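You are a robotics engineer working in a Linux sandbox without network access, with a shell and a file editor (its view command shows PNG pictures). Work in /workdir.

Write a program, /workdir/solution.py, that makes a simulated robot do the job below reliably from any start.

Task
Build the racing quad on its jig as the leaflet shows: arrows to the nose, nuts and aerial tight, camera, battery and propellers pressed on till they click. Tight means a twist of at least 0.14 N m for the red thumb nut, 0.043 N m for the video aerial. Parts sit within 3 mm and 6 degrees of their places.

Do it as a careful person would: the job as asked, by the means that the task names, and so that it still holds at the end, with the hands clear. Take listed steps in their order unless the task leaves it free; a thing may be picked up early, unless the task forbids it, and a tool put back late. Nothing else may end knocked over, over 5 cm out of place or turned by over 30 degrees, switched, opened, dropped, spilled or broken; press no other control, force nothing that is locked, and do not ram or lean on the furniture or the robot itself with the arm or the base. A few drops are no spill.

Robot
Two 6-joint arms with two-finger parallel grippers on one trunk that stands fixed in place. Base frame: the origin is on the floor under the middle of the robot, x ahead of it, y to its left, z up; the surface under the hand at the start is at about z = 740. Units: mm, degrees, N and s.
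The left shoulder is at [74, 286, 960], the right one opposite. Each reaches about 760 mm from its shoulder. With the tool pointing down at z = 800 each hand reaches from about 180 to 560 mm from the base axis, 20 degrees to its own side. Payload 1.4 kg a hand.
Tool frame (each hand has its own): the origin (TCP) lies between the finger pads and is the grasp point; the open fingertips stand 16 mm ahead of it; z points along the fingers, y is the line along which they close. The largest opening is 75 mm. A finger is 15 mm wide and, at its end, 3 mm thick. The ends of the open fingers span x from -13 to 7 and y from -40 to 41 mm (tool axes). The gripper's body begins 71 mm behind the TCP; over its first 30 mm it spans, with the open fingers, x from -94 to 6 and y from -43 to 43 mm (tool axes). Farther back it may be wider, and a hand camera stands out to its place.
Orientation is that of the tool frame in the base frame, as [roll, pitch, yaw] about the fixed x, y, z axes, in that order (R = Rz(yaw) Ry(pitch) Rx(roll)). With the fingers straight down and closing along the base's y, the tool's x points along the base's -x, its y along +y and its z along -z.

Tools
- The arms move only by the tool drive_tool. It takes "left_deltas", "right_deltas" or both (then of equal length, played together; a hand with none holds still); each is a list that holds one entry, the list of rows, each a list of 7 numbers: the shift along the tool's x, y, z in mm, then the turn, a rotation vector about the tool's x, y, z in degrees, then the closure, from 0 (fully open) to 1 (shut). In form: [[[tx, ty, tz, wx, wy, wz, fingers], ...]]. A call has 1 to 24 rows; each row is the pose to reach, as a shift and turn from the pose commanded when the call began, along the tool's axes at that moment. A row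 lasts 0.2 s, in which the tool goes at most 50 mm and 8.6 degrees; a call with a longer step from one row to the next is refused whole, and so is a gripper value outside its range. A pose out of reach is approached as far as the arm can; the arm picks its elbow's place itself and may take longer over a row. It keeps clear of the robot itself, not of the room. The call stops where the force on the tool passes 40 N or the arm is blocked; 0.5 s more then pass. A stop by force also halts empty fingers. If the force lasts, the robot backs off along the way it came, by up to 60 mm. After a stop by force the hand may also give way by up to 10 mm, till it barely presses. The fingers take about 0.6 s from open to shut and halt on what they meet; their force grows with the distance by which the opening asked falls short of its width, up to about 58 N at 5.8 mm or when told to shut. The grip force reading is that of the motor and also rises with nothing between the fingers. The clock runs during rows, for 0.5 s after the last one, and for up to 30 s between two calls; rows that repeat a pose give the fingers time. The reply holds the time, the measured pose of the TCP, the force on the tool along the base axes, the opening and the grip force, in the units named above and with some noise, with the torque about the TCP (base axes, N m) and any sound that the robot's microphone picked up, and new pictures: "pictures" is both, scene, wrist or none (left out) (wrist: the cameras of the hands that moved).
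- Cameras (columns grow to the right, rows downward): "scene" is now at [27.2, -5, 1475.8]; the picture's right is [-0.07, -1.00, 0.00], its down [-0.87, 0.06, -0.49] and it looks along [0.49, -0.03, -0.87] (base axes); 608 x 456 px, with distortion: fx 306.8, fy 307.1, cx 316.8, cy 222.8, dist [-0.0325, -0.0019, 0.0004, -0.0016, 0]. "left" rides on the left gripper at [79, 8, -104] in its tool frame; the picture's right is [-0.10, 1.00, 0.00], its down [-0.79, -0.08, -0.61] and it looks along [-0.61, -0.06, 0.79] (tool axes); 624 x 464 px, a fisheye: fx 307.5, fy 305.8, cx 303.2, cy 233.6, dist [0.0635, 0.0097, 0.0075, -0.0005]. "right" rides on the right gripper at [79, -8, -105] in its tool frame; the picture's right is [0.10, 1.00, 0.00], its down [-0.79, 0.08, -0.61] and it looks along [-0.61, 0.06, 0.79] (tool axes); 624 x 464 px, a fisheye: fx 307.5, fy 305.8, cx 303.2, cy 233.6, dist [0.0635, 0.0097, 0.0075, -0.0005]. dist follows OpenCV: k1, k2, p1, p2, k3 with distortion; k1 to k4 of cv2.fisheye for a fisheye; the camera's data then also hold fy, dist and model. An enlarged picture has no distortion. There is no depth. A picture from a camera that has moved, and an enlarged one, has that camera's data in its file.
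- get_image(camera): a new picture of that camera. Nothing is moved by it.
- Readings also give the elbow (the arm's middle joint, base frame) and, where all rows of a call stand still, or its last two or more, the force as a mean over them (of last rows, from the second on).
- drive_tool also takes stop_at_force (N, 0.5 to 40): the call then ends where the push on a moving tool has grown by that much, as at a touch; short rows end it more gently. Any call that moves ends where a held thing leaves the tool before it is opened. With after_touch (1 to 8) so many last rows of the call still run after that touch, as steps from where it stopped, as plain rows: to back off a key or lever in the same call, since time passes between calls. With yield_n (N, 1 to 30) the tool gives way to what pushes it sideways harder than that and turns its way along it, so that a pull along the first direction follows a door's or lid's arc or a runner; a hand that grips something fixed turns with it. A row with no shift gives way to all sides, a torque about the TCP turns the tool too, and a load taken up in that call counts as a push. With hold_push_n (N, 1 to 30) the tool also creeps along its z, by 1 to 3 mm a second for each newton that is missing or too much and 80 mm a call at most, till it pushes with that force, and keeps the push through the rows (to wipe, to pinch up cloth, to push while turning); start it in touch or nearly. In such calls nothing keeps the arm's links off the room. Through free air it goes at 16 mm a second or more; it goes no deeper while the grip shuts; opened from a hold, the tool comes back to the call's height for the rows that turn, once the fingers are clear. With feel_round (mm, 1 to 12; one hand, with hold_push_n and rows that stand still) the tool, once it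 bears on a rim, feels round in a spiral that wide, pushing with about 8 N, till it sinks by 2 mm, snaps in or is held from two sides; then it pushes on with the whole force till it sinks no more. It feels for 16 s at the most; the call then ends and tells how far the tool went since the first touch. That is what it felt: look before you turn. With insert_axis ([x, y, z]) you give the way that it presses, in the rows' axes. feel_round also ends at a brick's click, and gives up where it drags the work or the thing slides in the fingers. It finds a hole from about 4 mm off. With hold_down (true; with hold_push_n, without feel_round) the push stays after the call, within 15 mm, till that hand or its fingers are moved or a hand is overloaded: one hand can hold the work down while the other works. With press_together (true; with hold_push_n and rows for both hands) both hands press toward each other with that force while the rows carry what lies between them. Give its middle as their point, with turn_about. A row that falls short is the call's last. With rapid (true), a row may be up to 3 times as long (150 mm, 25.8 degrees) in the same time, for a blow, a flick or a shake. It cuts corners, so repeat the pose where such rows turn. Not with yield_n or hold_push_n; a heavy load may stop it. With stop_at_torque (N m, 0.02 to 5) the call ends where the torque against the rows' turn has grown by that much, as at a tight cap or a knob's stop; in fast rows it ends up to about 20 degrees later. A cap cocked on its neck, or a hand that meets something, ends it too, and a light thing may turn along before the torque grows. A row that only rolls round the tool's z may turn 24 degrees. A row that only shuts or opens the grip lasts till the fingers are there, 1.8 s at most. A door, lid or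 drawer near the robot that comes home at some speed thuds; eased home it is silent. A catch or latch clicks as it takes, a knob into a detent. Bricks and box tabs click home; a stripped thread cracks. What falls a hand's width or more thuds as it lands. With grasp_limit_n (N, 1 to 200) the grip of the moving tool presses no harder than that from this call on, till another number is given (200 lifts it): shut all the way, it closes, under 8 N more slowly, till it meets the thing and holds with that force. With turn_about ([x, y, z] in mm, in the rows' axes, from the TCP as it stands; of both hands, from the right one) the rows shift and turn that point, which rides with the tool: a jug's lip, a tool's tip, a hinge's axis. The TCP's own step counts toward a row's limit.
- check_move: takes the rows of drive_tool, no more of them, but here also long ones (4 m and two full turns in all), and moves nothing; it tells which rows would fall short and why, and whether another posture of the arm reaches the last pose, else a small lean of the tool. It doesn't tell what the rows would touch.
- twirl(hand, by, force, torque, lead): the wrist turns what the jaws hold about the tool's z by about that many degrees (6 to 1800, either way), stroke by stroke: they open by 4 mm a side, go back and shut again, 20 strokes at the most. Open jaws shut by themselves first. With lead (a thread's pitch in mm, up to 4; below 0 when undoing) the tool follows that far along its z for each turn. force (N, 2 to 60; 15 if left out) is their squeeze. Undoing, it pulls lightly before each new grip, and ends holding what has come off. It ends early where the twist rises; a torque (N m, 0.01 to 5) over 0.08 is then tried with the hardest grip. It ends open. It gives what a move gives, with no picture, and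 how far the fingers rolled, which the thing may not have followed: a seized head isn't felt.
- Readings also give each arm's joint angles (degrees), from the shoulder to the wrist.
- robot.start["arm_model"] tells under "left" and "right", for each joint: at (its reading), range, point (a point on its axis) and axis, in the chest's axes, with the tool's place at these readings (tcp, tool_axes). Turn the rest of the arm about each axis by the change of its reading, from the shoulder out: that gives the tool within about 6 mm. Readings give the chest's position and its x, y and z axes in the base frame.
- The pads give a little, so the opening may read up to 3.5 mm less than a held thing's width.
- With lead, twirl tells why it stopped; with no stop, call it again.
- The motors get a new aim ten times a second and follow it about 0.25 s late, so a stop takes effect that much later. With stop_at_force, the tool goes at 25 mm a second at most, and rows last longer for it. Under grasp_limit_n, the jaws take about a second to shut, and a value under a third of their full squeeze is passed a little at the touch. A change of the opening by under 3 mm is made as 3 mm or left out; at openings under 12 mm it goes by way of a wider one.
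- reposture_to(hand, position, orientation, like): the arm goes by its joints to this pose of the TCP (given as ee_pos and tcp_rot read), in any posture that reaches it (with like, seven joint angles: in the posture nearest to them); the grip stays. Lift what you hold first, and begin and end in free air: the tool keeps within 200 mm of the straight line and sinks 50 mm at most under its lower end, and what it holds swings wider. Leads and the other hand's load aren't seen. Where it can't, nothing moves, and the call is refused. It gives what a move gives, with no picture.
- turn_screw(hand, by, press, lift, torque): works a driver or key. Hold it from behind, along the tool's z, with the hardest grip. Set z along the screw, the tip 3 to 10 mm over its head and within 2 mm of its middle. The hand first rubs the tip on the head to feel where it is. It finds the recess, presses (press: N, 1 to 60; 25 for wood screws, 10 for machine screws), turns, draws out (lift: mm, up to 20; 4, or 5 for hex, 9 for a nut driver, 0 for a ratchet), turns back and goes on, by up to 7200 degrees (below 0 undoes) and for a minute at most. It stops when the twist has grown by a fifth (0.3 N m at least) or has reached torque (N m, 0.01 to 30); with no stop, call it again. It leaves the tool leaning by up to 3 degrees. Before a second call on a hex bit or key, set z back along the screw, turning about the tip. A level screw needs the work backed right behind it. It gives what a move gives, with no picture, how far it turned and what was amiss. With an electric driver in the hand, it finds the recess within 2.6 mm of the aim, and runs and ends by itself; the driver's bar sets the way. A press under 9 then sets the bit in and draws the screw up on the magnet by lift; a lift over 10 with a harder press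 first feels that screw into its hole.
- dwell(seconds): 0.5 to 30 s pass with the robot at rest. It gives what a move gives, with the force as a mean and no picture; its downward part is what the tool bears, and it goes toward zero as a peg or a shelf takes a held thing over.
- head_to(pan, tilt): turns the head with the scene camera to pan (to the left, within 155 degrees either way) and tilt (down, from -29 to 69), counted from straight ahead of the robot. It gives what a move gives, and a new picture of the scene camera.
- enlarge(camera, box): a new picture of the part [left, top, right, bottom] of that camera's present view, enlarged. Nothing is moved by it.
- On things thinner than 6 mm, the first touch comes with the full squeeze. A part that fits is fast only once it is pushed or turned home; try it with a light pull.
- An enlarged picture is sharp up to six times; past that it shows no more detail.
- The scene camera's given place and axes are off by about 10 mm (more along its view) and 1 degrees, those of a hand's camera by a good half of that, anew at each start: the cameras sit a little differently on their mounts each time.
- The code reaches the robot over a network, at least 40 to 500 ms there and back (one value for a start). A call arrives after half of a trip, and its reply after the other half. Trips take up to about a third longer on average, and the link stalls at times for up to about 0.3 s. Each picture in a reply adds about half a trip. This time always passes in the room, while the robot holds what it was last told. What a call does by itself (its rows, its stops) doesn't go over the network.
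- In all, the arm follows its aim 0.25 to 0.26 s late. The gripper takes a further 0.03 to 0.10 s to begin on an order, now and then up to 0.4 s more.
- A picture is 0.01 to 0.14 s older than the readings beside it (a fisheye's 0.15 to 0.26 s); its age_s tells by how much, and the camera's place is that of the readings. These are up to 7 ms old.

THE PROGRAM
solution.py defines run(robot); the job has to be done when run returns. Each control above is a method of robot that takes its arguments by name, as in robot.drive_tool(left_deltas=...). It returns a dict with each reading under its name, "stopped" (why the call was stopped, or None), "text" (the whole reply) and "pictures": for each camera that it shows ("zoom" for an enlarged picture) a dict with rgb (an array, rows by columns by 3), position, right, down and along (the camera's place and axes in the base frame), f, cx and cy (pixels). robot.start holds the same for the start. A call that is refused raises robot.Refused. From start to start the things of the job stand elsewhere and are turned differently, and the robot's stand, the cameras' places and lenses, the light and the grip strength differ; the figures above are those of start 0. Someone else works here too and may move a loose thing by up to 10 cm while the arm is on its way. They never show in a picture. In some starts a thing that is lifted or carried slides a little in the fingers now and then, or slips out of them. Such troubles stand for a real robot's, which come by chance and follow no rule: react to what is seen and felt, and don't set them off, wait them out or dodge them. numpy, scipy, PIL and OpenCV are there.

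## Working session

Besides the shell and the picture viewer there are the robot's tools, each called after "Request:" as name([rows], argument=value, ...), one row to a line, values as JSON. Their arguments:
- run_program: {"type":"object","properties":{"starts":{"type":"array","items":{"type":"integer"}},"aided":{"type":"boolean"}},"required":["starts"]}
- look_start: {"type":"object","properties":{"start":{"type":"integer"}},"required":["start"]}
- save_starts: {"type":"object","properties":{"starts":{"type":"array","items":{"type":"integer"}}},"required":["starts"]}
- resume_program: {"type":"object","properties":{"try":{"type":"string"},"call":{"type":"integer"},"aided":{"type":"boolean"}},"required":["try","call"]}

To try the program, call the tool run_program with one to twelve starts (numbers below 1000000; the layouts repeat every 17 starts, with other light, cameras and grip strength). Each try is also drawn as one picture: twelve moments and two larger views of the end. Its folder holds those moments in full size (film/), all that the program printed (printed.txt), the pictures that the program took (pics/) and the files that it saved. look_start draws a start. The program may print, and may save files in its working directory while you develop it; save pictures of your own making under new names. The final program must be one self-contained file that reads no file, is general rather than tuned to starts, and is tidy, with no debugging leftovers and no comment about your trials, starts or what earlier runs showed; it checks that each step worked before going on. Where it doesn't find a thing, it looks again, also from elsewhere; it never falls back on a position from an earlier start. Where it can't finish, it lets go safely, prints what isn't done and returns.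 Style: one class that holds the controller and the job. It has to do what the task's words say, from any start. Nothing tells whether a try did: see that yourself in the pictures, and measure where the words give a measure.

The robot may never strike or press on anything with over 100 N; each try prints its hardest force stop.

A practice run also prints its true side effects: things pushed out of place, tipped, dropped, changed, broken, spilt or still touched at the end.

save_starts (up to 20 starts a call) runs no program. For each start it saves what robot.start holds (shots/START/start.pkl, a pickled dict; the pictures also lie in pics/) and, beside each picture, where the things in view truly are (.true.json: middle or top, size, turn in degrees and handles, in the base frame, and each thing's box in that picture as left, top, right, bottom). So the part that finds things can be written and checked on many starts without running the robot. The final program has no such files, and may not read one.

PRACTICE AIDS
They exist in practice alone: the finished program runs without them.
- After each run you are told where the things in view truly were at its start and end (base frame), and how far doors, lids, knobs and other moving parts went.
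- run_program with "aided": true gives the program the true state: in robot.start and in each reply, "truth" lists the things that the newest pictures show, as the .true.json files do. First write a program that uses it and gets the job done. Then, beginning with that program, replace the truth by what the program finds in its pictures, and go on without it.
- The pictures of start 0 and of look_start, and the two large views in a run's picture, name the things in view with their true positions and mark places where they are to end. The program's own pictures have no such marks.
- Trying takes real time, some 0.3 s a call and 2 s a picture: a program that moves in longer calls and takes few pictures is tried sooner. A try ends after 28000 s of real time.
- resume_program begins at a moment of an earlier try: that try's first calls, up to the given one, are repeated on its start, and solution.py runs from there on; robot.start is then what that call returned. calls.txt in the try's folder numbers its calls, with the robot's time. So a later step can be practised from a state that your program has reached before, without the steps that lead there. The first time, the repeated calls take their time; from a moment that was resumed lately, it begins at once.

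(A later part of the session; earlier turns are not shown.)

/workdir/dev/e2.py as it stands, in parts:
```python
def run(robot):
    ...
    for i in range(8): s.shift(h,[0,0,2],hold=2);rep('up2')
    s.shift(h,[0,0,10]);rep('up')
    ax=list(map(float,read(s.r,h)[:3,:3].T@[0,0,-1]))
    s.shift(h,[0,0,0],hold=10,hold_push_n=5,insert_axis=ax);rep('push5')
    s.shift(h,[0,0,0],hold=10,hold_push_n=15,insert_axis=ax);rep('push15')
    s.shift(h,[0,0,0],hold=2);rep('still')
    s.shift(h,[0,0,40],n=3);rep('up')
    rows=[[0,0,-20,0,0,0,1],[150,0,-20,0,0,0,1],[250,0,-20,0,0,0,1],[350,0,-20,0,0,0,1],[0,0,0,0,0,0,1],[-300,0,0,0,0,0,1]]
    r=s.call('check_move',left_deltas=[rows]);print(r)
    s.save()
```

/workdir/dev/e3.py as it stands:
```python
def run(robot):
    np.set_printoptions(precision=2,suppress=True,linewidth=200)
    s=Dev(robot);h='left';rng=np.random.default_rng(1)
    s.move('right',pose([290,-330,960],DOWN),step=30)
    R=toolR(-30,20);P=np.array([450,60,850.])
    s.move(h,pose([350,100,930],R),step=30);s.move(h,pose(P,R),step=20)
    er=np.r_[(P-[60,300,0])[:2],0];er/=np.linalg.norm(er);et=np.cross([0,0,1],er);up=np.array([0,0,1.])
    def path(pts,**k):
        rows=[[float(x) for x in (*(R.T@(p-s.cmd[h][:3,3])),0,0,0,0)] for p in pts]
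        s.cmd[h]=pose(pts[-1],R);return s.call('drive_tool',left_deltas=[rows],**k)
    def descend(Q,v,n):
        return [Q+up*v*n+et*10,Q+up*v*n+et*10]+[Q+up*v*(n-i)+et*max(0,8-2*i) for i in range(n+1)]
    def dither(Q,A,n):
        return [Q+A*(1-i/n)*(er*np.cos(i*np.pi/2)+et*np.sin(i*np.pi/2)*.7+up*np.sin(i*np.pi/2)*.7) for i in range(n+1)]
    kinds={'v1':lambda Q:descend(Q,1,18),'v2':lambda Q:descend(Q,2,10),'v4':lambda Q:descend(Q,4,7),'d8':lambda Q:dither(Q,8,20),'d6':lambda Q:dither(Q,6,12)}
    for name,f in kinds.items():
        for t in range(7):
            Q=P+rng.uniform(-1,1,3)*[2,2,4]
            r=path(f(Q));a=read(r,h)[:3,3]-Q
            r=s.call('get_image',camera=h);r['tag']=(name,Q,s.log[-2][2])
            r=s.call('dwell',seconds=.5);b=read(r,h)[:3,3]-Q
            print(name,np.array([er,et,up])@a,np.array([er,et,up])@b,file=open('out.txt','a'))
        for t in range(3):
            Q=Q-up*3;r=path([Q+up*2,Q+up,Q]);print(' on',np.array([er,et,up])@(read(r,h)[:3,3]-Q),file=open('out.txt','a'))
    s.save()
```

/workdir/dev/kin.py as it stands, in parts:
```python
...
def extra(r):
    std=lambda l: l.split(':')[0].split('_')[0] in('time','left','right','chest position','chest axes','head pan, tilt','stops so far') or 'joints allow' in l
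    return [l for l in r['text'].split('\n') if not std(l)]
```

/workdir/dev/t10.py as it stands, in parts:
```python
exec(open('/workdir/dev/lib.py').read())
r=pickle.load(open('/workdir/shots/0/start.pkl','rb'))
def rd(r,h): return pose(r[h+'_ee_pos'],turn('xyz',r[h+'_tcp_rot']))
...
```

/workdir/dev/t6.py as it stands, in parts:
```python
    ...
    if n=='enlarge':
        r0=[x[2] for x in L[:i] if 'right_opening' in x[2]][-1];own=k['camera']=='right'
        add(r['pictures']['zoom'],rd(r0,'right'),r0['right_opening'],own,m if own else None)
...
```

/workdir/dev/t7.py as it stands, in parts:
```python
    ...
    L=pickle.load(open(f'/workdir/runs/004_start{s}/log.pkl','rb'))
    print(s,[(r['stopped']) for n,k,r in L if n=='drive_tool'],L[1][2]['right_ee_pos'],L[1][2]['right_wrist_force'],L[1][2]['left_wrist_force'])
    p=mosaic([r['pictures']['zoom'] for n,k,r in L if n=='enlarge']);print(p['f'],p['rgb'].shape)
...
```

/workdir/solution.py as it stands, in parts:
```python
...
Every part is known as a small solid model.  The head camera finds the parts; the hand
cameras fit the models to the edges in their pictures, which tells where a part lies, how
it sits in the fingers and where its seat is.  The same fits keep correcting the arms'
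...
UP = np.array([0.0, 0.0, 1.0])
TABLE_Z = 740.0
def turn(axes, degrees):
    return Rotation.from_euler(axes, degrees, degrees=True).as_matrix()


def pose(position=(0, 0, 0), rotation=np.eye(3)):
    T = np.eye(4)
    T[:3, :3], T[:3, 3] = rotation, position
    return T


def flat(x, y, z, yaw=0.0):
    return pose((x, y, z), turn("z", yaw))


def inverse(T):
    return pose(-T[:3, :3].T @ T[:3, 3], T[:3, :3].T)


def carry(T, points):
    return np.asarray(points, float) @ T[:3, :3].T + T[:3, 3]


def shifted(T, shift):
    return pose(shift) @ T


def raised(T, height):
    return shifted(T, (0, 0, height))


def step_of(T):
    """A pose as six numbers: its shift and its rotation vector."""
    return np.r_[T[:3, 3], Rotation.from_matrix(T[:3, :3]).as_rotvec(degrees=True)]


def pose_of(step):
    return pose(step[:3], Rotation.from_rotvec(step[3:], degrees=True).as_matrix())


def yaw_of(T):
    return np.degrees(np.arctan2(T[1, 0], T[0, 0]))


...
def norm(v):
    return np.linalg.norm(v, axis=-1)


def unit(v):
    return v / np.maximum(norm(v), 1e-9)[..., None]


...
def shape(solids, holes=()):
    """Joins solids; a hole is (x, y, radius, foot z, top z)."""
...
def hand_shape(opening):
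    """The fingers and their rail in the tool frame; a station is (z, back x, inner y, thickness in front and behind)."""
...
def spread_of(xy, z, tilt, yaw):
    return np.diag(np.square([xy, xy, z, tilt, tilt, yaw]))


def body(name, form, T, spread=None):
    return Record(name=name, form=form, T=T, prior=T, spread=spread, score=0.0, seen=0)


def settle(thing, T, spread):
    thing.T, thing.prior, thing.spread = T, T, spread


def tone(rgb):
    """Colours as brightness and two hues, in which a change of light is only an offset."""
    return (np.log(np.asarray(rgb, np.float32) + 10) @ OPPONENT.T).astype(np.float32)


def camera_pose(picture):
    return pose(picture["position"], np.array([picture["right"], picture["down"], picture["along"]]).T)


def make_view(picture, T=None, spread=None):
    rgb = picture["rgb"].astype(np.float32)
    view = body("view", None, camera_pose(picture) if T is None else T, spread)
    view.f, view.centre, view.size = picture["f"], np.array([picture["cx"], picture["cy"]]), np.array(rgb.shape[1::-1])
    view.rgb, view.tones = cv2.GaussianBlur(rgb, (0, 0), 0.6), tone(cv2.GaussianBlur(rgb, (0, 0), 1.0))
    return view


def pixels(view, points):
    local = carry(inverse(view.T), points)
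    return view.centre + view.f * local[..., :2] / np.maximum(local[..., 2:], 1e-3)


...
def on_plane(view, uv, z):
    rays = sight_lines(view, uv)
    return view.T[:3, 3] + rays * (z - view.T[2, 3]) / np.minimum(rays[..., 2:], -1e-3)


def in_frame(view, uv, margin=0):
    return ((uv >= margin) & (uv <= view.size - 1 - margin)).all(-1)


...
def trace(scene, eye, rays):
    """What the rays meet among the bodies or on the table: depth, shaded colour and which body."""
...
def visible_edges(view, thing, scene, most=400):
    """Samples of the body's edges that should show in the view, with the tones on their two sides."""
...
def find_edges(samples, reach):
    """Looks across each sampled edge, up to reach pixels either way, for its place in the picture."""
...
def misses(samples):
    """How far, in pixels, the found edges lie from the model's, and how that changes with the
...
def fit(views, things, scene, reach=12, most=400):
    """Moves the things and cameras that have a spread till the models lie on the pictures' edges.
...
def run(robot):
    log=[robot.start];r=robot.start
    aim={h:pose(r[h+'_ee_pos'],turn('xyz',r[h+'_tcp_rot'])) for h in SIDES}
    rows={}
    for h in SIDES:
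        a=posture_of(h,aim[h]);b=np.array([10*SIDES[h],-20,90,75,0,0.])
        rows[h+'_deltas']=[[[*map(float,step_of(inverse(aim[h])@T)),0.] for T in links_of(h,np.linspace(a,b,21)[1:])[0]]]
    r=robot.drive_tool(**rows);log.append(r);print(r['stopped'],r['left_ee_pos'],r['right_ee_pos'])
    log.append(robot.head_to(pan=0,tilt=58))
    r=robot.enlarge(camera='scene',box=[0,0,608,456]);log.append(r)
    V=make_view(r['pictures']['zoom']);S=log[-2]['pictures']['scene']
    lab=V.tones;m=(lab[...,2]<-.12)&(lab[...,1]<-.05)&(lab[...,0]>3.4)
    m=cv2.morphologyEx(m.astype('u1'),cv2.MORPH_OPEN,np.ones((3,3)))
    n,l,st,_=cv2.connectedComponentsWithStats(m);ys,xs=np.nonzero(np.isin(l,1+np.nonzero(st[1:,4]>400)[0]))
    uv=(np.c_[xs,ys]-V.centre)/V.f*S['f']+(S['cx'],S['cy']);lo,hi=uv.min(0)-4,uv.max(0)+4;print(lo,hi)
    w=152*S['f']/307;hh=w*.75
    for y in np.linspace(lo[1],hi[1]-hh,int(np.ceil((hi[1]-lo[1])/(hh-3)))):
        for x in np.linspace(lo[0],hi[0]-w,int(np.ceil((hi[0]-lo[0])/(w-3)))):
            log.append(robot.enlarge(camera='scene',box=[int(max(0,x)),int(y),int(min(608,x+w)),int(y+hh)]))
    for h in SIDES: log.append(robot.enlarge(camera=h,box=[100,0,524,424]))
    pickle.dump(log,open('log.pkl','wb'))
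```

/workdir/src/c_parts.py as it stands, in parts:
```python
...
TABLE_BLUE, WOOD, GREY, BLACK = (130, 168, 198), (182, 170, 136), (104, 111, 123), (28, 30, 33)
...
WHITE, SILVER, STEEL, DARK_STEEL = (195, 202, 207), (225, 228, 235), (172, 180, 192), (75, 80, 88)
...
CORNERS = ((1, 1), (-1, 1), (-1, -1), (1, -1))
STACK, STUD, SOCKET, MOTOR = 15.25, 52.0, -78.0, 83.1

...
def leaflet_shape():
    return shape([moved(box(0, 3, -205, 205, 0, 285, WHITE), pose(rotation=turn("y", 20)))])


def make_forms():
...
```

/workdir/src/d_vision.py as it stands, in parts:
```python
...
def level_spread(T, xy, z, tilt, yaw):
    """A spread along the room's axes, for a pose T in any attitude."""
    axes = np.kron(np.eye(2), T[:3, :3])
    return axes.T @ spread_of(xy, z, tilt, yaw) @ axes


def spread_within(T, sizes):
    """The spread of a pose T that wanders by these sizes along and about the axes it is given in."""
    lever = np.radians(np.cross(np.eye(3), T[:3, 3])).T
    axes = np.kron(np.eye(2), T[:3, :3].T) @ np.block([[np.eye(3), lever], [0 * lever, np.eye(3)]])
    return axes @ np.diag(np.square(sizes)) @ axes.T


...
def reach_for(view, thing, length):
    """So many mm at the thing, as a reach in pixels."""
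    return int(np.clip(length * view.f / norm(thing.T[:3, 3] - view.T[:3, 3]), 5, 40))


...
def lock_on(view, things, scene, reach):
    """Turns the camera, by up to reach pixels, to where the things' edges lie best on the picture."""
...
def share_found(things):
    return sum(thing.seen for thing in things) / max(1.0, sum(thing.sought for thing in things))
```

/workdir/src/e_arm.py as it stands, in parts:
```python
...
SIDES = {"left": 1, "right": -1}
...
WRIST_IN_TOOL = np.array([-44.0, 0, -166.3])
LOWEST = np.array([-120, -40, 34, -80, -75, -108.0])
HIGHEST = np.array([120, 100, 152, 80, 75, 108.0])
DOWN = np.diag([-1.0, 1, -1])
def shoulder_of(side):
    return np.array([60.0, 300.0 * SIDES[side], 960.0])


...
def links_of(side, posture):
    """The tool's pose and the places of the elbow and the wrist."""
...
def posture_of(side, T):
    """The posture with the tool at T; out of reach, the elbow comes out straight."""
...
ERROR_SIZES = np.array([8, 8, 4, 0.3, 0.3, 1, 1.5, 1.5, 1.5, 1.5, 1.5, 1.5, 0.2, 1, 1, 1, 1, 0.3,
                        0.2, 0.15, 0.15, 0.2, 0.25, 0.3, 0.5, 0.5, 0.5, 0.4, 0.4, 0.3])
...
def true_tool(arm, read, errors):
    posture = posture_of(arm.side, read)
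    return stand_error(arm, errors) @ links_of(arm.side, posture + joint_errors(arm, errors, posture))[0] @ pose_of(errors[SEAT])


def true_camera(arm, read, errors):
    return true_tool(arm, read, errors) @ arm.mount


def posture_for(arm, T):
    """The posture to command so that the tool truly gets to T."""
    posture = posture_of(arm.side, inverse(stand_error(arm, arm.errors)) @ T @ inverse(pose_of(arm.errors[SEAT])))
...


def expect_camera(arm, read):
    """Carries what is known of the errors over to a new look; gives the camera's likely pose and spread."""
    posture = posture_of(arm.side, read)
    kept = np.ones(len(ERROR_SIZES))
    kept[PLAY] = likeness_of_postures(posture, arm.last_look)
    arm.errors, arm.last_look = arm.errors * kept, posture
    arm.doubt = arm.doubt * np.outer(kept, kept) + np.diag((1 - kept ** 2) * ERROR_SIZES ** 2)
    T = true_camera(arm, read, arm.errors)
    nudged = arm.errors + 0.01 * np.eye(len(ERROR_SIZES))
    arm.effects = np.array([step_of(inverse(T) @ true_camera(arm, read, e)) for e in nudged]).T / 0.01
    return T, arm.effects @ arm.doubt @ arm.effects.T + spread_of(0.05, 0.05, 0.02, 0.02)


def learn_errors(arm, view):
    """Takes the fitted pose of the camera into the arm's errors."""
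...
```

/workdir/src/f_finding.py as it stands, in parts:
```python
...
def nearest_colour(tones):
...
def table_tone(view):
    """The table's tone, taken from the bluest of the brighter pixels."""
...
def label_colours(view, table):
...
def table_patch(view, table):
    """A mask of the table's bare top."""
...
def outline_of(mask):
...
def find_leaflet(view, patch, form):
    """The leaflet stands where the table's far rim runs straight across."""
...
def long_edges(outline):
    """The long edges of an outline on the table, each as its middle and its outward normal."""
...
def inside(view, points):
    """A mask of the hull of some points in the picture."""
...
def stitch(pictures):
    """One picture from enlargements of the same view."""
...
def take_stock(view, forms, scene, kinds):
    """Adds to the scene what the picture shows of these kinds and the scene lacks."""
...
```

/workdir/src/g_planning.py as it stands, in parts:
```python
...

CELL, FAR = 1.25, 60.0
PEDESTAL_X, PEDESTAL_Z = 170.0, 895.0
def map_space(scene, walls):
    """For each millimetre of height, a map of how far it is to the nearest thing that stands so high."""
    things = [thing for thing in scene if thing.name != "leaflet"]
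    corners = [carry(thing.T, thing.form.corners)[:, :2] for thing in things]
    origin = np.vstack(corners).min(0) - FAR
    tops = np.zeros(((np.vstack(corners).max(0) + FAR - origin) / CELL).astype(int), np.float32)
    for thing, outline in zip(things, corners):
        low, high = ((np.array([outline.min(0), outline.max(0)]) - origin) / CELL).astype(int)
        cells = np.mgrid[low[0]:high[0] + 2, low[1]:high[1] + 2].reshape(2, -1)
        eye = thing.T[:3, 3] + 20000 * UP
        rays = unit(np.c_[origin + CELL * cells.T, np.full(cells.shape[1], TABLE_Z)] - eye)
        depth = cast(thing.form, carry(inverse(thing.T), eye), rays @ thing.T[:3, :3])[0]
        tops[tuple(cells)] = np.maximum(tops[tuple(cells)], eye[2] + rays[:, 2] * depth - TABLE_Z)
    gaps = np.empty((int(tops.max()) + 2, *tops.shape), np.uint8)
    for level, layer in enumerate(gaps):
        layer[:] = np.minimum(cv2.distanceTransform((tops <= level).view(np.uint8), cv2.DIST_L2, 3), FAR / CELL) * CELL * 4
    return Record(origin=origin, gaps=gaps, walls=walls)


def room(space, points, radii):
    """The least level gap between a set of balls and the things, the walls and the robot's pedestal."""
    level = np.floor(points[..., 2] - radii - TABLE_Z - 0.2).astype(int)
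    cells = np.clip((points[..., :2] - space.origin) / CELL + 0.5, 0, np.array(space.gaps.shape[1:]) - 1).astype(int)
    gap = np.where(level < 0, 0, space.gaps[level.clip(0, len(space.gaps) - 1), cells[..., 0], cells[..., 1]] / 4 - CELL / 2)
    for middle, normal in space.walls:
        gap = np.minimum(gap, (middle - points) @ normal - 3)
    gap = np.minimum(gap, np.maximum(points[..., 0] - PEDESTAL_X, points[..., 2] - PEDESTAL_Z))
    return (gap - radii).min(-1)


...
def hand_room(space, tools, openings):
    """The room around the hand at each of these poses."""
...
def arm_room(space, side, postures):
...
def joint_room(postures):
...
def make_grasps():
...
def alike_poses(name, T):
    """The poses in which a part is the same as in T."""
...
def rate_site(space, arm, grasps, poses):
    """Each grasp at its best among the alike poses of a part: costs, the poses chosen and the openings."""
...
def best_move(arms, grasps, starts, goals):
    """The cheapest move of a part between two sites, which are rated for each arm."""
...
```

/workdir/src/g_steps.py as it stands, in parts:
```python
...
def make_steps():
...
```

```bash
cd /workdir && python - <<'E'
def sub(p,a,b):
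    s=open(p).read();assert a in s,(p,a);open(p,'w').write(s.replace(a,b))
sub('src/e_arm.py','''LOWEST = np.array([-120, -40, 34, -80, -75, -108.0])
HIGHEST = np.array([120, 100, 152, 80, 75, 108.0])''','''LOWEST = np.array([-120, -40, 31, -84, -75, -114.0])
HIGHEST = np.array([120, 100, 155, 84, 75, 114.0])''')
s=open('src/e_arm.py').read()
s=s.replace('''def expect_camera(''','''def command_for(arm, T):
    return links_of(arm.side, posture_for(arm, T))[0]


def expect_camera(''')
open('src/e_arm.py','w').write(s)
s=open('src/g_planning.py').read()
s+='''

# ---------------------------------------------------------------- ways through the air

def park_posture(side):
    return np.array([10 * SIDES[side], -20, 90, 75, 0, 0.0])


def line(a, b, stride):
    """Poses from a to b, b included, no farther apart than stride mm or a fifth as many degrees."""
    change = step_of(inverse(a) @ b)
    count = int(max(norm(change[:3]), 5.5 * norm(change[3:])) / stride) + 1
    return [a @ pose_of(change * (k + 1) / count) for k in range(count)]


def way_between(space, arm, start, goal, opening, load):
    """Postures that lead from one pose of the hand to another, as low as is safe, or None.
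    The load is given as points in the tool frame."""
    def least_room(postures):
        tools = true_tool(arm, links_of(arm.side, postures)[0], arm.errors)
        gaps = [hand_room(space, tools, opening), arm_room(space, arm.side, postures) + 4, 2 * joint_room(postures)]
        if len(load):
            gaps.append(room(space, load @ tools[:, :3, :3].transpose(0, 2, 1) + tools[:, None, :3, 3], 8) + 8)
        return np.min(gaps, 0)

    low = min(start[2, 3], goal[2, 3])
    for height, pull in sorted(((h, p) for h in range(0, 200, 15) for p in (0, 0.1, 0.2, 0.35, 0.6)), key=lambda c: c[0] + 200 * c[1]):
        ends = [raised(T, max(0, low + height - T[2, 3])) for T in (start, goal)]
        a, b = posture_for(arm, np.array(ends))
        share = np.linspace(0, 1, 2 + int(np.abs(b - a).max() / 2))[:, None]
        middle = a + (b - a) * share
        middle[:, 1:4] += (park_posture(arm.side) - middle)[:, 1:4] * pull * np.sin(np.pi * share) ** 0.7
        gaps = least_room(middle)
        from_ends = len(share) * np.minimum(share, 1 - share)[:, 0]
        if gaps.min() > 0 and (gaps >= np.minimum(min(gaps[0], gaps[-1]) - 2 + from_ends, 9)).all():
            return np.vstack([posture_for(arm, np.array(line(start, ends[0], 20))), middle,
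                              posture_for(arm, np.array(line(ends[1], goal, 20)))])
    return None
'''
open('src/g_planning.py','w').write(s)
E
cat > src/h_builder.py <<'E'


# ---------------------------------------------------------------- the controller and the job

OPEN, HOVER, SQUEEZE = 75.0, 50.0, 30.0


class Trouble(Exception):
    """A step didn't work; it can be tried anew."""


class QuadBuilder:
    def __init__(self, robot):
        self.robot = robot
        self.forms, self.grasps, self.steps = make_forms(), make_grasps(), make_steps()
        self.scene, self.walls = [], []
        self.arms = [self.make_arm(side, robot.start) for side in SIDES]

    @staticmethod
    def make_arm(side, start):
        read = pose(start[side + "_ee_pos"], turn("xyz", start[side + "_tcp_rot"]))
        lens = {key: value for key, value in start["pictures"][side].items() if key != "rgb"}
        mount = inverse(read) @ camera_pose(lens)
        return Record(side=side, read=read, aim=read, lens=lens, given_mount=mount, mount=mount, opening=OPEN, gap=OPEN,
                      errors=0 * ERROR_SIZES, doubt=np.diag(ERROR_SIZES ** 2), last_look=posture_of(side, read),
                      held=None, grip=None, parked=False, calibrated=False)

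    # ------------------------------------------------------------ moving

    def note(self, reply):
        for arm in self.arms:
            arm.read = pose(reply[arm.side + "_ee_pos"], turn("xyz", reply[arm.side + "_tcp_rot"]))
            arm.gap = reply[arm.side + "_opening"]
        return reply

    def drive(self, arm, poses, openings=None, **options):
        """Commands the poses one after the other, a row each; gives the last reply."""
        openings = np.broadcast_to(arm.opening if openings is None else openings, len(poses))
        arm.parked = False
        for k in range(0, len(poses), 24):
            rows = [[*step_of(inverse(arm.aim) @ T).tolist(), float(np.clip(1 - opening / OPEN, 0, 1))]
                    for T, opening in zip(poses[k:k + 24], openings[k:])]
            reply = self.note(self.robot.drive_tool(**{arm.side + "_deltas": [rows]}, **options))
            arm.aim, arm.opening = (arm.read if reply["stopped"] else poses[k + len(rows) - 1]), openings[k + len(rows) - 1]
            if reply["stopped"]:
                break
        return reply

    def follow(self, arm, poses, opening=None, stride=40.0):
        """Goes through the poses in free air."""
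        rows = [arm.aim]
        for before, T in zip([arm.aim, *poses], poses):
            if len(line(rows[-1], T, stride)) > 1 and before is not rows[-1]:
                rows += line(rows[-1], before, stride)
                rows[-1] = before
        rows += line(rows[-1], poses[-1], stride)
        stopped = self.drive(arm, rows[1:], opening)["stopped"]
        if stopped:
            raise Trouble(f"the {arm.side} arm was stopped: {stopped}")

    def hand_pose(self, arm):
        return true_tool(arm, arm.read, arm.errors)

    def set_opening(self, arm, opening, **options):
        return self.drive(arm, [arm.aim], opening, **options)

    def rise(self, arm, height):
        self.follow(arm, [raised(arm.aim, height)], stride=12)

    def approach_rows(self, arm, T, height):
        """Rows that come down on T always in the same way, so that friction and play in the joints act alike."""
        goal = command_for(arm, T)
        aside = 6 * SIDES[arm.side] * unit(np.cross(goal[:3, 3] - shoulder_of(arm.side), UP))
        top = shifted(goal, height * UP + aside)
        rows = line(arm.aim, raised(arm.aim, top[2, 3] - arm.aim[2, 3]), 12) if arm.aim[2, 3] < top[2, 3] - 8 else []
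        rows += line((rows or [arm.aim])[-1], top, 20) + [top]
        return rows + [shifted(goal, h * UP + aside * max(0, 1 - (height - h) / 10))
                       for h in np.linspace(height, 0, round(height / 3.5) + 1)[1:]]

    def descend(self, arm, T, height=24):
        """Brings the hand to T from above, and takes up how far the arm trails its command."""
        stopped = self.drive(arm, self.approach_rows(arm, T, height))["stopped"]
        if stopped:
            raise Trouble(f"the {arm.side} arm was stopped: {stopped}")
        arm.aim = arm.read

    def travel(self, arm, T, opening=None):
        """Takes the hand, with what it holds, through the air to T."""
        load = carry(arm.grip, arm.held.form.edges[::5, :3]) if arm.held else []
        space = map_space([thing for thing in self.scene if thing is not arm.held], self.walls)
        way = way_between(space, arm, true_tool(arm, arm.aim, arm.errors), T, opening or arm.gap, load)
        if way is None:
            raise Trouble("no free way was found")
        self.follow(arm, list(links_of(arm.side, way)[0]), opening, 25 if arm.held else 40)

    def park(self, arm):
        if arm.parked:
            return
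        goal = park_posture(arm.side)
        if self.scene:
            self.travel(arm, true_tool(arm, links_of(arm.side, goal)[0], arm.errors))
        else:
            self.follow(arm, list(links_of(arm.side, np.linspace(posture_of(arm.side, arm.aim), goal, 40))[0]))
        arm.parked = True

    def take_turn(self, arm):
        """Clears the bench for this arm."""
        for other in self.arms:
            if other is not arm:
                self.park(other)

    # ------------------------------------------------------------ looking with the head

    def enlarged(self, camera, low, high):
        return self.robot.enlarge(camera=camera, box=[int(v) for v in (*low, *high)])["pictures"]["zoom"]

    def survey(self):
        """Looks the table over with the head's camera, and finds the fixtures and the loose parts."""
        for arm in self.arms:
            self.park(arm)
        lens = self.robot.head_to(pan=0, tilt=58)["pictures"]["scene"]
        size = np.array(lens["rgb"].shape[1::-1])
        wide = make_view(self.enlarged("scene", (0, 0), size))
        table = table_tone(wide)
        outline = outline_of(table_patch(wide, table))
        uv = (outline - wide.centre) / wide.f * lens["f"] + (lens["cx"], lens["cy"])
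        low, high, tile = np.maximum(uv.min(0) - 4, 0), np.minimum(uv.max(0) + 4, size), lens["f"] * np.array([0.495, 0.371])
        columns, rows = [np.linspace(a, b - t, int((b - a) / (t - 3)) + 1) for a, b, t in zip(low, high, tile)]
        view = make_view(stitch([self.enlarged("scene", (x, y), (x, y) + tile) for y in rows for x in columns]))
        label_colours(view, table)
        view.on_table = cv2.erode(inside(view, on_plane(wide, outline, TABLE_Z)), np.ones((9, 9))) > 0
        view.on_table |= ~np.isin(view.labels, nearest_colour(tone([WHITE, GREY, BLACK, WOOD])))

        def steady(things, reach):
            view.spread = spread_of(7, 12, 1, 1)
            fit([view], things, scene, reach)
            view.spread, wide.T = None, view.T

        scene = []
        take_stock(view, self.forms, scene, WOODEN)
        if "jig" not in [thing.name for thing in scene]:
            raise Trouble("the jig was not found")
        steady(scene, 8)
        leaflet = find_leaflet(view, table_patch(view, table), self.forms["leaflet"])
        view.labels[cv2.dilate(inside(view, carry(leaflet.T, leaflet.form.corners)), np.ones((3, 25))) > 0] = TAKEN
        scene.append(leaflet)
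        take_stock(view, self.forms, scene, KINDS)
        scene.remove(leaflet) if False else None
        scene = [thing for thing in scene if thing is not leaflet]
        steady(scene, 5)
        self.walls = [(middle, normal) for middle, normal in long_edges(on_plane(wide, outline, TABLE_Z)) if normal[0] > 0.3]
        self.walls.append((leaflet.T[:3, 3], leaflet.T[:3, :3] @ turn("y", LEAFLET_LEAN)[:, 0]))
        for thing in scene:
            thing.loose = thing.name not in WOODEN
            leaning = np.abs(thing.T[2, :3]).max() < 0.9995
            settle(thing, thing.T, level_spread(thing.T, 2.5, *((2, 2) if leaning else (0.15, 0.15)), 2.5))
        self.scene, self.jig = scene, scene[0]
        settle(self.jig, flat(*self.jig.T[:2, 3], TABLE_Z, yaw_of(self.jig.T)), None)

    # ------------------------------------------------------------ looking with a hand

    def zoom(self, arm, points):
        """A view from the hand's camera that takes in these points."""
        local = carry(inverse(true_camera(arm, arm.read, arm.errors)), points)
        angles = np.arctan2(norm(local[:, :2]), local[:, 2])[:, None]
        centre = np.array([arm.lens["cx"], arm.lens["cy"]])
        uv = (centre + arm.lens["f"] * angles * (1 + 0.06 * angles ** 2) * unit(local[:, :2])).clip((70, 0), (550, 460))
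        half = np.clip((uv.max(0) - uv.min(0)).max() / 2 + 15, 90, 225)
        middle = np.clip((uv.max(0) + uv.min(0)) / 2, half, (620 - half, 460 - half))
        picture = self.enlarged(arm.side, middle - half, middle + half)
        arm.read = camera_pose(picture) @ inverse(arm.given_mount)
        view = make_view(picture, *expect_camera(arm, arm.read))
        view.riders = [(body("hand", hand_shape(arm.gap), None), inverse(arm.mount))]
        return view

    def find_fingers(self, arm):
        """Measures where the hand's camera sits, from the fingers in its picture."""
        hand = body("hand", hand_shape(arm.gap), self.hand_pose(arm))
        view = self.zoom(arm, carry(hand.T, hand.form.edges[:, :3]))
        hand.T, view.riders, tried = view.T @ inverse(arm.mount), [], []
        for depth in (0, -5, 5, -10, 10):
            view.T = view.prior @ pose((0, 0, depth))
            view.spread = spread_of(5, 8, 0.6, 0.6)
            lock_on(view, [hand], [], 39)
            fit([view], [hand], [], 14)
            tried.append((hand.score, inverse(hand.T) @ view.T))
        score, mount = max(tried, key=lambda trial: trial[0])
        if score < 0.5:
            raise Trouble(f"the {arm.side} fingers were not made out")
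        arm.mount = mount

    def look(self, arm, points, target=None):
        """Fits the camera, the things in view and the part in the hand to a new picture around the points."""
        view = self.zoom(arm, points)
        others = [thing for thing in self.scene if thing is not arm.held]
        if arm.held:
            self.fit_held(arm, view, others)
        things = [thing for thing in others if in_frame(view, pixels(view, carry(thing.T, thing.form.edges[::20, :3]))).any()]
        distance = norm(np.mean(points, 0) - view.T[:3, 3])
        doubt = np.sqrt(np.trace(view.spread[:3, :3]) + np.radians(distance) ** 2 * np.trace(view.spread[3:, 3:]))
        reach = int(np.clip((1.5 * doubt + 3) * view.f / distance, 16, 120))
        lock_on(view, things, others, reach)
        fit([view], things, others, max(10, reach // 4), 250)
        if share_found(things) < 0.4:
            for thing in things:
                thing.T = thing.prior
            raise Trouble("the hand's camera did not find its bearings")
        learn_errors(arm, view)
        for thing in things:
            if thing.loose and thing.score > 0.5:
                settle(thing, thing.T, thing.doubt + level_spread(thing.T, 0.5, 0.05, 0.05, 0.5))
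            elif thing.loose:
                thing.T = thing.prior
        return view

    def fit_held(self, arm, view, others):
        """Measures how the part sits in the fingers."""
        part, spread, view.spread = arm.held, view.spread, None
        hand = view.T @ inverse(arm.mount)
        settle(part, hand @ arm.grip, spread_within(arm.grip, (0.6, 0.3, 0.6, 0.7, 1.2, 0.7)))
        fit([view], [part], others, reach_for(view, part, 2.5))
        arm.grip, view.spread = inverse(hand) @ part.T, spread
        view.riders.append((part, inverse(arm.mount) @ arm.grip))

    def calibrate(self, arm):
        """Learns the arm's errors from some looks at the jig."""
        self.park(arm)
        self.find_fingers(arm)
        self.take_turn(arm)
        middle = self.jig.T[:3, 3]
        out = unit((middle - shoulder_of(arm.side)) * (1, 1, 0))
        bearing = np.degrees(np.arctan2(out[1], out[0]))
        for height, roll in (170, 0), (130, 45 * SIDES[arm.side]):
            place = middle + height * UP - max(30, norm((middle - shoulder_of(arm.side))[:2]) - 440) * out
            self.travel(arm, pose(place, turn("z", bearing + roll) @ DOWN @ turn("y", -10)))
            self.look(arm, carry(self.jig.T, 1.3 * self.jig.form.corners))
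        arm.calibrated = True

    # ------------------------------------------------------------ handling a part

    def pick(self, move):
        """Takes the part as planned and lifts it."""
        arm, part, grasp = move.arm, move.part, move.grasp
        self.take_turn(arm)
        relative = inverse(part.T) @ move.start @ grasp.T
        self.travel(arm, raised(part.T @ relative, HOVER + 20), move.opening)
        self.descend(arm, raised(part.T @ relative, HOVER), 20)
        self.look(arm, carry(part.T, 2 * part.form.corners - part.form.middle + (0, 0, 0)) + 0)
        if part.score < 0.5:
            raise Trouble(f"the {part.name} is not where it was")
        for _ in range(3):
            self.descend(arm, part.T @ relative, HOVER - 10)
            self.look(arm, np.vstack([carry(part.T, part.form.corners), carry(self.hand_pose(arm), [(0, -25, 16), (0, 25, 16)])]))
            miss = inverse(part.T @ relative) @ self.hand_pose(arm)
            if part.score < 0.4 or norm(miss[:3, 3]) < 1.3:
                break
        if part.score < 0.4:
            self.rise(arm, HOVER)
            raise Trouble(f"the {part.name} is not where it was")
        slide = step_of(inverse(miss)) * (1, 0, 1, 0, 1, 0)
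        self.set_opening(arm, 0, grasp_limit_n=SQUEEZE)
        arm.held, arm.grip = part, pose_of(slide) @ inverse(grasp.T)
        self.rise(arm, HOVER)
        if not -4.5 < arm.gap - grasp.width < 2:
            raise Trouble(f"the {part.name} was not grasped")

    def line_up(self, arm, seat, height):
        """Holds the part that high over its seat, which is a function as it follows the looks."""
        part = arm.held
        self.travel(arm, raised(seat() @ inverse(arm.grip), height + 24))
        for attempt in range(4):
            self.descend(arm, raised(seat() @ inverse(arm.grip), height))
            self.look(arm, np.vstack([carry(T, part.form.corners) for T in (raised(seat(), height), seat())]))
            miss = step_of(inverse(raised(seat(), height)) @ self.hand_pose(arm) @ arm.grip)
            if norm(miss[:2]) < 0.8 and norm(miss[3:]) < 1.2:
                return

    def insert(self, arm, seat, entry):
        """Lowers the part over its guides; gives how far it stays above its seat."""
        def height():
            return (self.hand_pose(arm) @ arm.grip)[2, 3] - seat[2, 3]

        tool, first = seat @ inverse(arm.grip), max(entry - 14, -4)
        self.drive(arm, self.approach_rows(arm, raised(tool, first), entry + 28 - first))
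        if first > -4 and height() < entry - 5:
            self.drive(arm, line(arm.aim, raised(arm.aim, -4 - first), 4))
        return height()

    def let_go(self, arm, opening):
        self.set_opening(arm, opening)
        arm.held = None

    def put(self, step, move):
        arm, part = move.arm, move.part
        base = self.steps[0].part or self.jig
        relative = inverse(base.T) @ move.goal
        for _ in range(3):
            self.line_up(arm, lambda: base.T @ relative, step.entry + 4)
            left = self.insert(arm, base.T @ relative, step.entry)
            if left < step.entry - 3:
                break
            self.rise(arm, 25)
        else:
            raise Trouble(f"the {part.name} did not go on")
        self.fasten(step, move, base.T @ relative)
        self.rise(arm, 3)
        self.let_go(arm, move.release)
        part.loose, step.part = False, part
        settle(part, base.T @ relative, spread_of(0.3, 0.2, 0.3, 0.7))
        self.rise(arm, step.entry + 20)
        self.look(arm, carry(part.T, 1.2 * part.form.corners))

    def fasten(self, step, move, seat):
        pass

    def plan(self, step):
        name, grasps = step.name, self.grasps[step.name]
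        seat = (self.steps[0].part or self.jig).T @ step.seat
        space = map_space(self.scene + [body(name, self.forms[name], seat)], self.walls)
        goals = [rate_site(space, arm, grasps, alike_poses(name, seat)) for arm in self.arms]
        moves = []
        for part in self.scene:
            if part.loose and part.name == name:
                starts = [rate_site(space, arm, grasps, alike_poses(name, part.T)) for arm in self.arms]
                moves.append(best_move(self.arms, grasps, starts, goals))
                moves[-1].part = part
        move = min(moves, key=lambda move: move.cost)
        if not np.isfinite(move.cost):
            raise Trouble(f"the {name} can't be grasped")
        return move

    def do_step(self, step):
        move = self.plan(step)
        self.pick(move)
        self.put(step, move)

    def get_ready(self):
        self.survey()
        for arm in self.arms:
            self.calibrate(arm)

    def run(self):
        self.get_ready()
        for step in self.steps:
            self.do_step(step)


def run(robot):
    QuadBuilder(robot).run()
E
sed -i 's/pose(rotation=turn("y", 20)))/pose(rotation=turn("y", LEAFLET_LEAN)))/; s/^STACK, STUD, SOCKET, MOTOR = 15.25, 52.0, -78.0, 83.1/&\nLEAFLET_LEAN = 20/' src/c_parts.py
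sed -i '/scene.remove(leaflet) if False/d' src/h_builder.py
cat > dev/hook.py <<'E'


# ======== development harness
import pickle, json, os, time, traceback, io, sys
np.set_printoptions(precision=2, suppress=True, linewidth=220)
CFG = json.load(open('/workdir/dev/cfg.json'))
def LOG(*a): print(*a, file=open('log.txt', 'a'))
class _P(pickle.Pickler):
    def persistent_id(self, o): return self.ids.get(id(o))
class _U(pickle.Unpickler):
    def persistent_load(self, k): return self.objs[k]
def _objs(b):
    d = {'f:' + n: f for n, f in b.forms.items()}; d.update(forms=b.forms, grasps=b.grasps, robot=b.robot); return d
def save_state(b, f, extra=None):
    p = _P(open(f, 'wb')); p.ids = {id(o): k for k, o in _objs(b).items()}; p.dump(({k: v for k, v in b.__dict__.items() if not callable(v)}, extra))
def load_state(b, f):
    u = _U(open(f, 'rb')); u.objs = _objs(b); d, extra = u.load(); b.__dict__.update(d); return extra
class Spy:
    def __init__(s, robot, n=0): s.r, s.n, s.start, s.Refused = robot, n, robot.start, robot.Refused
    def __getattr__(s, name):
        def f(**k):
            r = getattr(s.r, name)(**k); s.n += 1; s.last = r
            if name not in ('enlarge', 'head_to', 'check_move', 'get_image'):
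                h = k.get('hand') or ('left' if 'left_deltas' in k else 'right' if 'right_deltas' in k else 'left')
                rows = k.get(h + '_deltas', [[]])[0]
                odd = [l for l in r['text'].split('\n') if not l.startswith(('left', 'right', 'time', 'chest', 'head'))]
                LOG(f'  {s.n} {name[:5]} {h[0]} n{len(rows)}', {a: b for a, b in k.items() if 'deltas' not in a and a != 'hand'} or '', np.array(r[h + '_ee_pos']),
                    'F', np.array(r[h + '_wrist_force']).round(0), 'o', r[h + '_opening'], 'g', r[h + '_grasp_force'], ' '.join(odd))
            return r
        return f
def overlay(view, things, scene):
    im = np.clip(view.rgb, 0, 255).astype(np.uint8).copy()
    for t in things:
        s = visible_edges(view, t, scene, 300)
        if len(s.points) < 4: continue
        find_edges(s, 3); ok = (s.match > .25) & (np.abs(misses(s)[0]) < 1.5)
        for p, o in zip(pixels(view, carry(t.T, s.points)), ok): cv2.circle(im, (int(p[0] * 16), int(p[1] * 16)), 12, (0, 255, 0) if o else (255, 0, 255), -1, cv2.LINE_AA, 4)
    return im
def short(n): return ''.join(w[:2] for w in n.split())
class Dev(QuadBuilder):
    def enlarged(self, camera, low, high):
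        p = super().enlarged(camera, low, high); self._pic = p; return p
    def look(self, arm, points, *a, **k):
        n = self.robot.n + 1; t0 = time.process_time(); grip = arm.grip; self._pic = None; self.__dict__.pop('_view', None)
        save_state(self, f'look{n}.pkl', (arm.side, points, a, k))
        try: return super().look(arm, points, *a, **k)
        finally:
            view = self.__dict__.pop('_view', None); self._pic = None
            if view is not None:
                others = [t for t in self.scene if t is not arm.held]
                e = inverse(view.prior) @ view.T; tip = step_of(arm.mount @ e @ inverse(arm.mount)); tip[:3] = (view.T @ inverse(arm.mount))[:3, :3] @ tip[:3]
                shown = [t for t in self.scene if len(visible_edges(view, t, others, 30).points) > 3]
                LOG(f'  {n} LOOK f{view.f:.0f} {time.process_time() - t0:.1f}s tip', tip, ' '.join(f'{short(t.name)}{t.score:.2f}' for t in shown if t.sought > 15),
                    *(('grip', step_of(arm.grip @ inverse(grip))) if arm.held else ()))
                cv2.imwrite(f'ov{n}.jpg', overlay(view, shown + [view.riders[0][0]], others)[..., ::-1])
    def zoom(self, arm, points):
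        self._view = super().zoom(arm, points); return self._view
    def find_fingers(self, arm):
        super().find_fingers(arm); self.__dict__.pop('_view', None); LOG('mount', arm.side, step_of(arm.mount @ inverse(arm.given_mount)), step_of(inverse(arm.given_mount) @ arm.mount))
    def do_step(self, step):
        k = [s is step for s in self.steps].index(True)
        if step.part is not None and not CFG.get('redo'): return
        self._pic = None; save_state(self, f'state{k}.pkl', self.robot.n); LOG(f'STEP {k} {step.name} call {self.robot.n}')
        if k >= CFG.get('until', 99): raise SystemExit
        super().do_step(step)
    def pick(self, move, *a, **k):
        T = move.grasp.T
        LOG(' pick', move.part.name, move.arm.side, 'cost %.1f' % move.cost, 'w', move.grasp.width, 'at', T[:3, 3], 'pitch %.0f' % np.degrees(np.arctan2(-T[2, 0], -T[2, 2])), 'open', move.opening, move.release, 'from', move.start[:3, 3])
        return super().pick(move, *a, **k)
    def insert(self, arm, seat, entry, *a, **k):
        LOG(' insert miss', step_of(inverse(seat) @ self.hand_pose(arm) @ arm.grip), 'entry', entry)
        h = super().insert(arm, seat, entry, *a, **k); LOG(' inserted', step_of(inverse(seat) @ self.hand_pose(arm) @ arm.grip)); return h
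    def get_ready(self):
        if not self.scene: super().get_ready()
exec(open('/workdir/dev/extra.py').read())
def run(robot):
    resumed = robot.start.get('time', 0) > 0 or 'arm_model' not in robot.start
    if resumed:
        start = pickle.load(open(f"/workdir/runs/{CFG['try']}/start.pkl", 'rb'))
        spy = Spy(robot); spy.start = start; b = Dev(spy); spy.n = load_state(b, f"/workdir/runs/{CFG['try']}/state{CFG['step']}.pkl")
    else:
        start = robot.start; b = Dev(Spy(robot))
    pickle.dump(start, open('start.pkl', 'wb'))
    try: b.run()
    except SystemExit: pass
    except Exception: LOG(traceback.format_exc()); print(traceback.format_exc()[-400:])
E
echo "" > dev/extra.py; echo '{"until":3}' > dev/cfg.json
cat > mk.sh <<'E'
#!/bin/bash
cd /workdir; if [ "$1" = final ]; then cat src/*.py > solution.py; else cat src/*.py dev/hook.py > solution.py; fi; python -c "import ast;ast.parse(open('solution.py').read())"
E
chmod +x mk.sh; ./mk.sh; cat > dev/fake.py <<'E'
# dry run: survey from a recorded log, then an ideal robot with blank looks
exec(open('/workdir/solution.py').read())
class Fake:
    class Refused(Exception): pass
    def __init__(s,n):
        s.L=pickle.load(open(f'/workdir/runs/009_start{n}/log.pkl','rb'));s.start=s.L[0];s.k=3
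        s.T={h:pose(s.start[h+'_ee_pos'],turn('xyz',s.start[h+'_tcp_rot'])) for h in SIDES};s.o={h:75 for h in SIDES};s.rows=0
    def reply(s):
        r=dict(stopped=None,text='')
        for h in SIDES: r.update({h+'_ee_pos':s.T[h][:3,3],h+'_tcp_rot':Rotation.from_matrix(s.T[h][:3,:3]).as_euler('xyz',degrees=True),h+'_opening':s.o[h],h+'_wrist_force':np.zeros(3),h+'_grasp_force':0})
        return r
    def drive_tool(s,**k):
        for h in SIDES:
            if h+'_deltas' in k:
                R=np.array(k[h+'_deltas'][0]);P=[np.eye(4)]+[pose_of(r[:6]) for r in R];d=np.array([step_of(inverse(a)@b) for a,b in zip(P,P[1:])]);s.rows+=len(R)
                assert norm(d[:,:3]).max()<=50 and norm(d[:,3:]).max()<=8.6 and len(R)<=24,d
                s.T[h]=s.T[h]@P[-1];s.o[h]=75*(1-R[-1,6]) if R[-1,6]<1 else s.width
        return s.reply()
    def head_to(s,**k): return s.L[2]
    def enlarge(s,camera,box):
        if camera=='scene': s.k+=1;return s.L[min(s.k-1,len(s.L)-3)]
        return s.L[-2 if camera=='left' else -1]
class Dry(Dev):
    def look(self,arm,points,*a,**k):
        for t in self.scene:t.score=1
    def pick(self,move): self.robot.r.width=move.grasp.width;super().pick(move)
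os.chdir('/tmp');open('log.txt','w');CFG['until']=99
for n in map(int,sys.argv[1:]):
    f=Fake(n);b=Dry(Spy(f));t0=time.time()
    try:b.run()
    except Trouble as e: print(e)
    print(n,'calls',b.robot.n,'rows',f.rows,time.time()-t0)
E
python dev/fake.py 12; head -40 /tmp/log.txt
```

```text
no free way was found
12 calls 15 rows 14 7.279757499694824
  1 drive l n6  [ 297.53  341.88 1126.18] F [0. 0. 0.] o 75.0 g 0 
  2 drive r n8  [ 297.53 -341.88 1126.18] F [0. 0. 0.] o 75.0 g 0 
mount left [-3.08  5.27 -3.35  0.24 -0.03 -0.69] [ 5.    3.96 -1.12 -0.05  0.23 -0.69]
```

```bash
cd /workdir && cat > /tmp/d.py <<'E'
src=open('/workdir/dev/fake.py').read().split("for n in map")[0];exec(src)
def wb(space,arm,start,goal,opening,load):
    q=posture_for(arm,np.array([start,goal]));print(q,hand_room(space,np.array([start,goal]),opening),arm_room(space,arm.side,q),space.walls);raise SystemExit
way_between=wb
Dry(Spy(Fake(12))).run()
E
python /tmp/d.py
```

```text
[[ 10.   -20.    90.    75.    -0.    -0.  ]
 [-34.39  26.48  86.87  56.65  -0.    -0.  ]] [13.38 13.38] [4.38 4.38] [(array([445.62, 517.09, 740.  ]), array([ 0.7 ,  0.71, -0.  ])), (array([615.12,  35.16, 740.  ]), array([ 1.  , -0.09, -0.  ])), (array([ 406.95, -441.63,  740.  ]), array([ 0.71, -0.7 , -0.  ])), (array([556.23,  75.03, 740.  ]), array([ 0.94,  0.02, -0.34]))]
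```

```bash
cd /workdir && sed -i 's/^CELL, FAR = 1.25, 60.0/CELL, FAR = 1.25, 75.0/; s/FAR \/ CELL) \* CELL \* 4/FAR \/ CELL) * CELL * 3/; s/cells\[..., 1\]\] \/ 4 - CELL/cells[..., 1]] \/ 3 - CELL/' src/g_planning.py && sed -i 's/if normal\[0\] > 0.3\]/if 0.3 < normal[0] < 0.9]/' src/h_builder.py && ./mk.sh && python dev/fake.py 12; head -50 /tmp/log.txt | cut -c1-150
```

```text
the camera can't be grasped
12 calls 123 rows 935 14.518408060073853
  1 drive l n6  [ 297.53  341.88 1126.18] F [0. 0. 0.] o 75.0 g 0 
  2 drive r n8  [ 297.53 -341.88 1126.18] F [0. 0. 0.] o 75.0 g 0 
mount left [-3.08  5.27 -3.35  0.24 -0.03 -0.69] [ 5.    3.96 -1.12 -0.05  0.23 -0.69]
  16 drive l n12  [377.54  82.64 910.  ] F [0. 0. 0.] o 75.0 g 0 
  17 drive l n8  [377.54  82.64 870.  ] F [0. 0. 0.] o 75.0 g 0 
mount right [-0.69  0.3  -1.79 -0.22 -0.2  -0.2 ] [-0.39  1.14 -0.97 -0.22  0.28 -0.04]
  19 drive l n13  [ 297.53  341.88 1126.18] F [0. 0. 0.] o 75.0 g 0 
  20 drive r n14  [360.68  21.23 910.  ] F [0. 0. 0.] o 75.0 g 0 
  21 drive r n8  [360.68  21.23 870.  ] F [0. 0. 0.] o 75.0 g 0 
STEP 0 bottom plate call 21
 pick bottom plate left cost 1.3 w 33.5 at [-19.17   0.    37.9 ] pitch 12 open 49.5 49.5 from [ 268.9  -176.94  754.03]
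  22 drive r n15  [ 297.53 -341.88 1126.18] F [0. 0. 0.] o 75.0 g 0 
  23 drive l n21  [ 268.66 -157.72  861.9 ] F [0. 0. 0.] o 49.5 g 0 
  24 drive l n8  [ 268.66 -157.72  841.9 ] F [0. 0. 0.] o 49.5 g 0 
  25 drive l n13  [ 268.66 -157.72  791.9 ] F [0. 0. 0.] o 49.5 g 0 
  26 drive l n1 {'grasp_limit_n': 30.0} [ 268.66 -157.72  791.9 ] F [0. 0. 0.] o 33.5 g 0 
  27 drive l n5  [ 268.66 -157.72  841.9 ] F [0. 0. 0.] o 33.5 g 0 
  28 drive l n17  [402.02  84.86 836.3 ] F [0. 0. 0.] o 33.5 g 0 
  29 drive l n9  [402.02  84.86 812.3 ] F [0. 0. 0.] o 33.5 g 0 
 insert miss [-0.  -0.  12.4  0.  -0.   0. ] entry 8.399999999999999
  30 drive l n17  [402.02  84.86 795.9 ] F [0. 0. 0.] o 33.5 g 0 
 inserted [ 0.  0. -4.  0.  0.  0.]
  31 drive l n1  [402.02  84.86 798.9 ] F [0. 0. 0.] o 33.5 g 0 
  32 drive l n1  [402.02  84.86 798.9 ] F [0. 0. 0.] o 49.5 g 0 
  33 drive l n3  [402.02  84.86 827.3 ] F [0. 0. 0.] o 49.5 g 0 
STEP 1 green arm call 33
 pick green arm left cost 1.0 w 14 at [49.02  0.   18.2 ] pitch 12 open 30.0 30.0 from [270.    61.48 740.01]
  34 drive l n4  [279.03  13.29 828.2 ] F [0. 0. 0.] o 30.0 g 0 
  35 drive l n8  [279.03  13.29 808.2 ] F [0. 0. 0.] o 30.0 g 0 
  36 drive l n13  [279.03  13.29 758.2 ] F [0. 0. 0.] o 30.0 g 0 
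  37 drive l n1 {'grasp_limit_n': 30.0} [279.03  13.29 758.2 ] F [0. 0. 0.] o 14 g 0 
  38 drive l n5  [279.03  13.29 808.2 ] F [0. 0. 0.] o 14 g 0 
  39 drive l n10  [452.92  16.5  851.3 ] F [0. 0. 0.] o 14 g 0 
  40 drive l n9  [452.92  16.5  827.3 ] F [0. 0. 0.] o 14 g 0 
 insert miss [ 0.   0.  44.6 -0.  -0.  -0. ] entry 40.6
  41 drive l n16  [452.92  16.5  809.3 ] F [0. 0. 0.] o 14 g 0 
  42 drive l n8  [452.92  16.5  778.7 ] F [0. 0. 0.] o 14 g 0 
 inserted [-0. -0. -4.  0.  0. -0.]
  43 drive l n1  [452.92  16.5  781.7 ] F [0. 0. 0.] o 14 g 0 
  44 drive l n1  [452.92  16.5  781.7 ] F [0. 0. 0.] o 30.0 g 0 
  45 drive l n6  [452.92  16.5  842.3 ] F [0. 0. 0.] o 30.0 g 0 
STEP 2 purple arm call 45
 pick purple arm left cost 0.0 w 14 at [36.99  0.   17.3 ] pitch -0 open 30.0 30.0 from [339.51 204.65 740.  ]
  46 drive l n24  [356.43 220.14 834.07] F [0. 0. 0.] o 30.0 g 0 
  47 drive l n3  [336.02 241.49 827.3 ] F [0. 0. 0.] o 30.0 g 0 
  48 drive l n8  [336.02 241.49 807.3 ] F [0. 0. 0.] o 30.0 g 0 
  49 drive l n13  [336.02 241.49 757.3 ] F [0. 0. 0.] o 30.0 g 0 
  50 drive l n1 {'grasp_limit_n': 30.0} [336.02 241.49 757.3 ] F [0. 0. 0.] o 14 g 0 
  51 drive l n5  [336.02 241.49 807.3 ] F [0. 0. 0.] o 14 g 0 
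  52 drive l n14  [443.11 107.69 850.4 ] F [0. 0. 0.] o 14 g 0 
```

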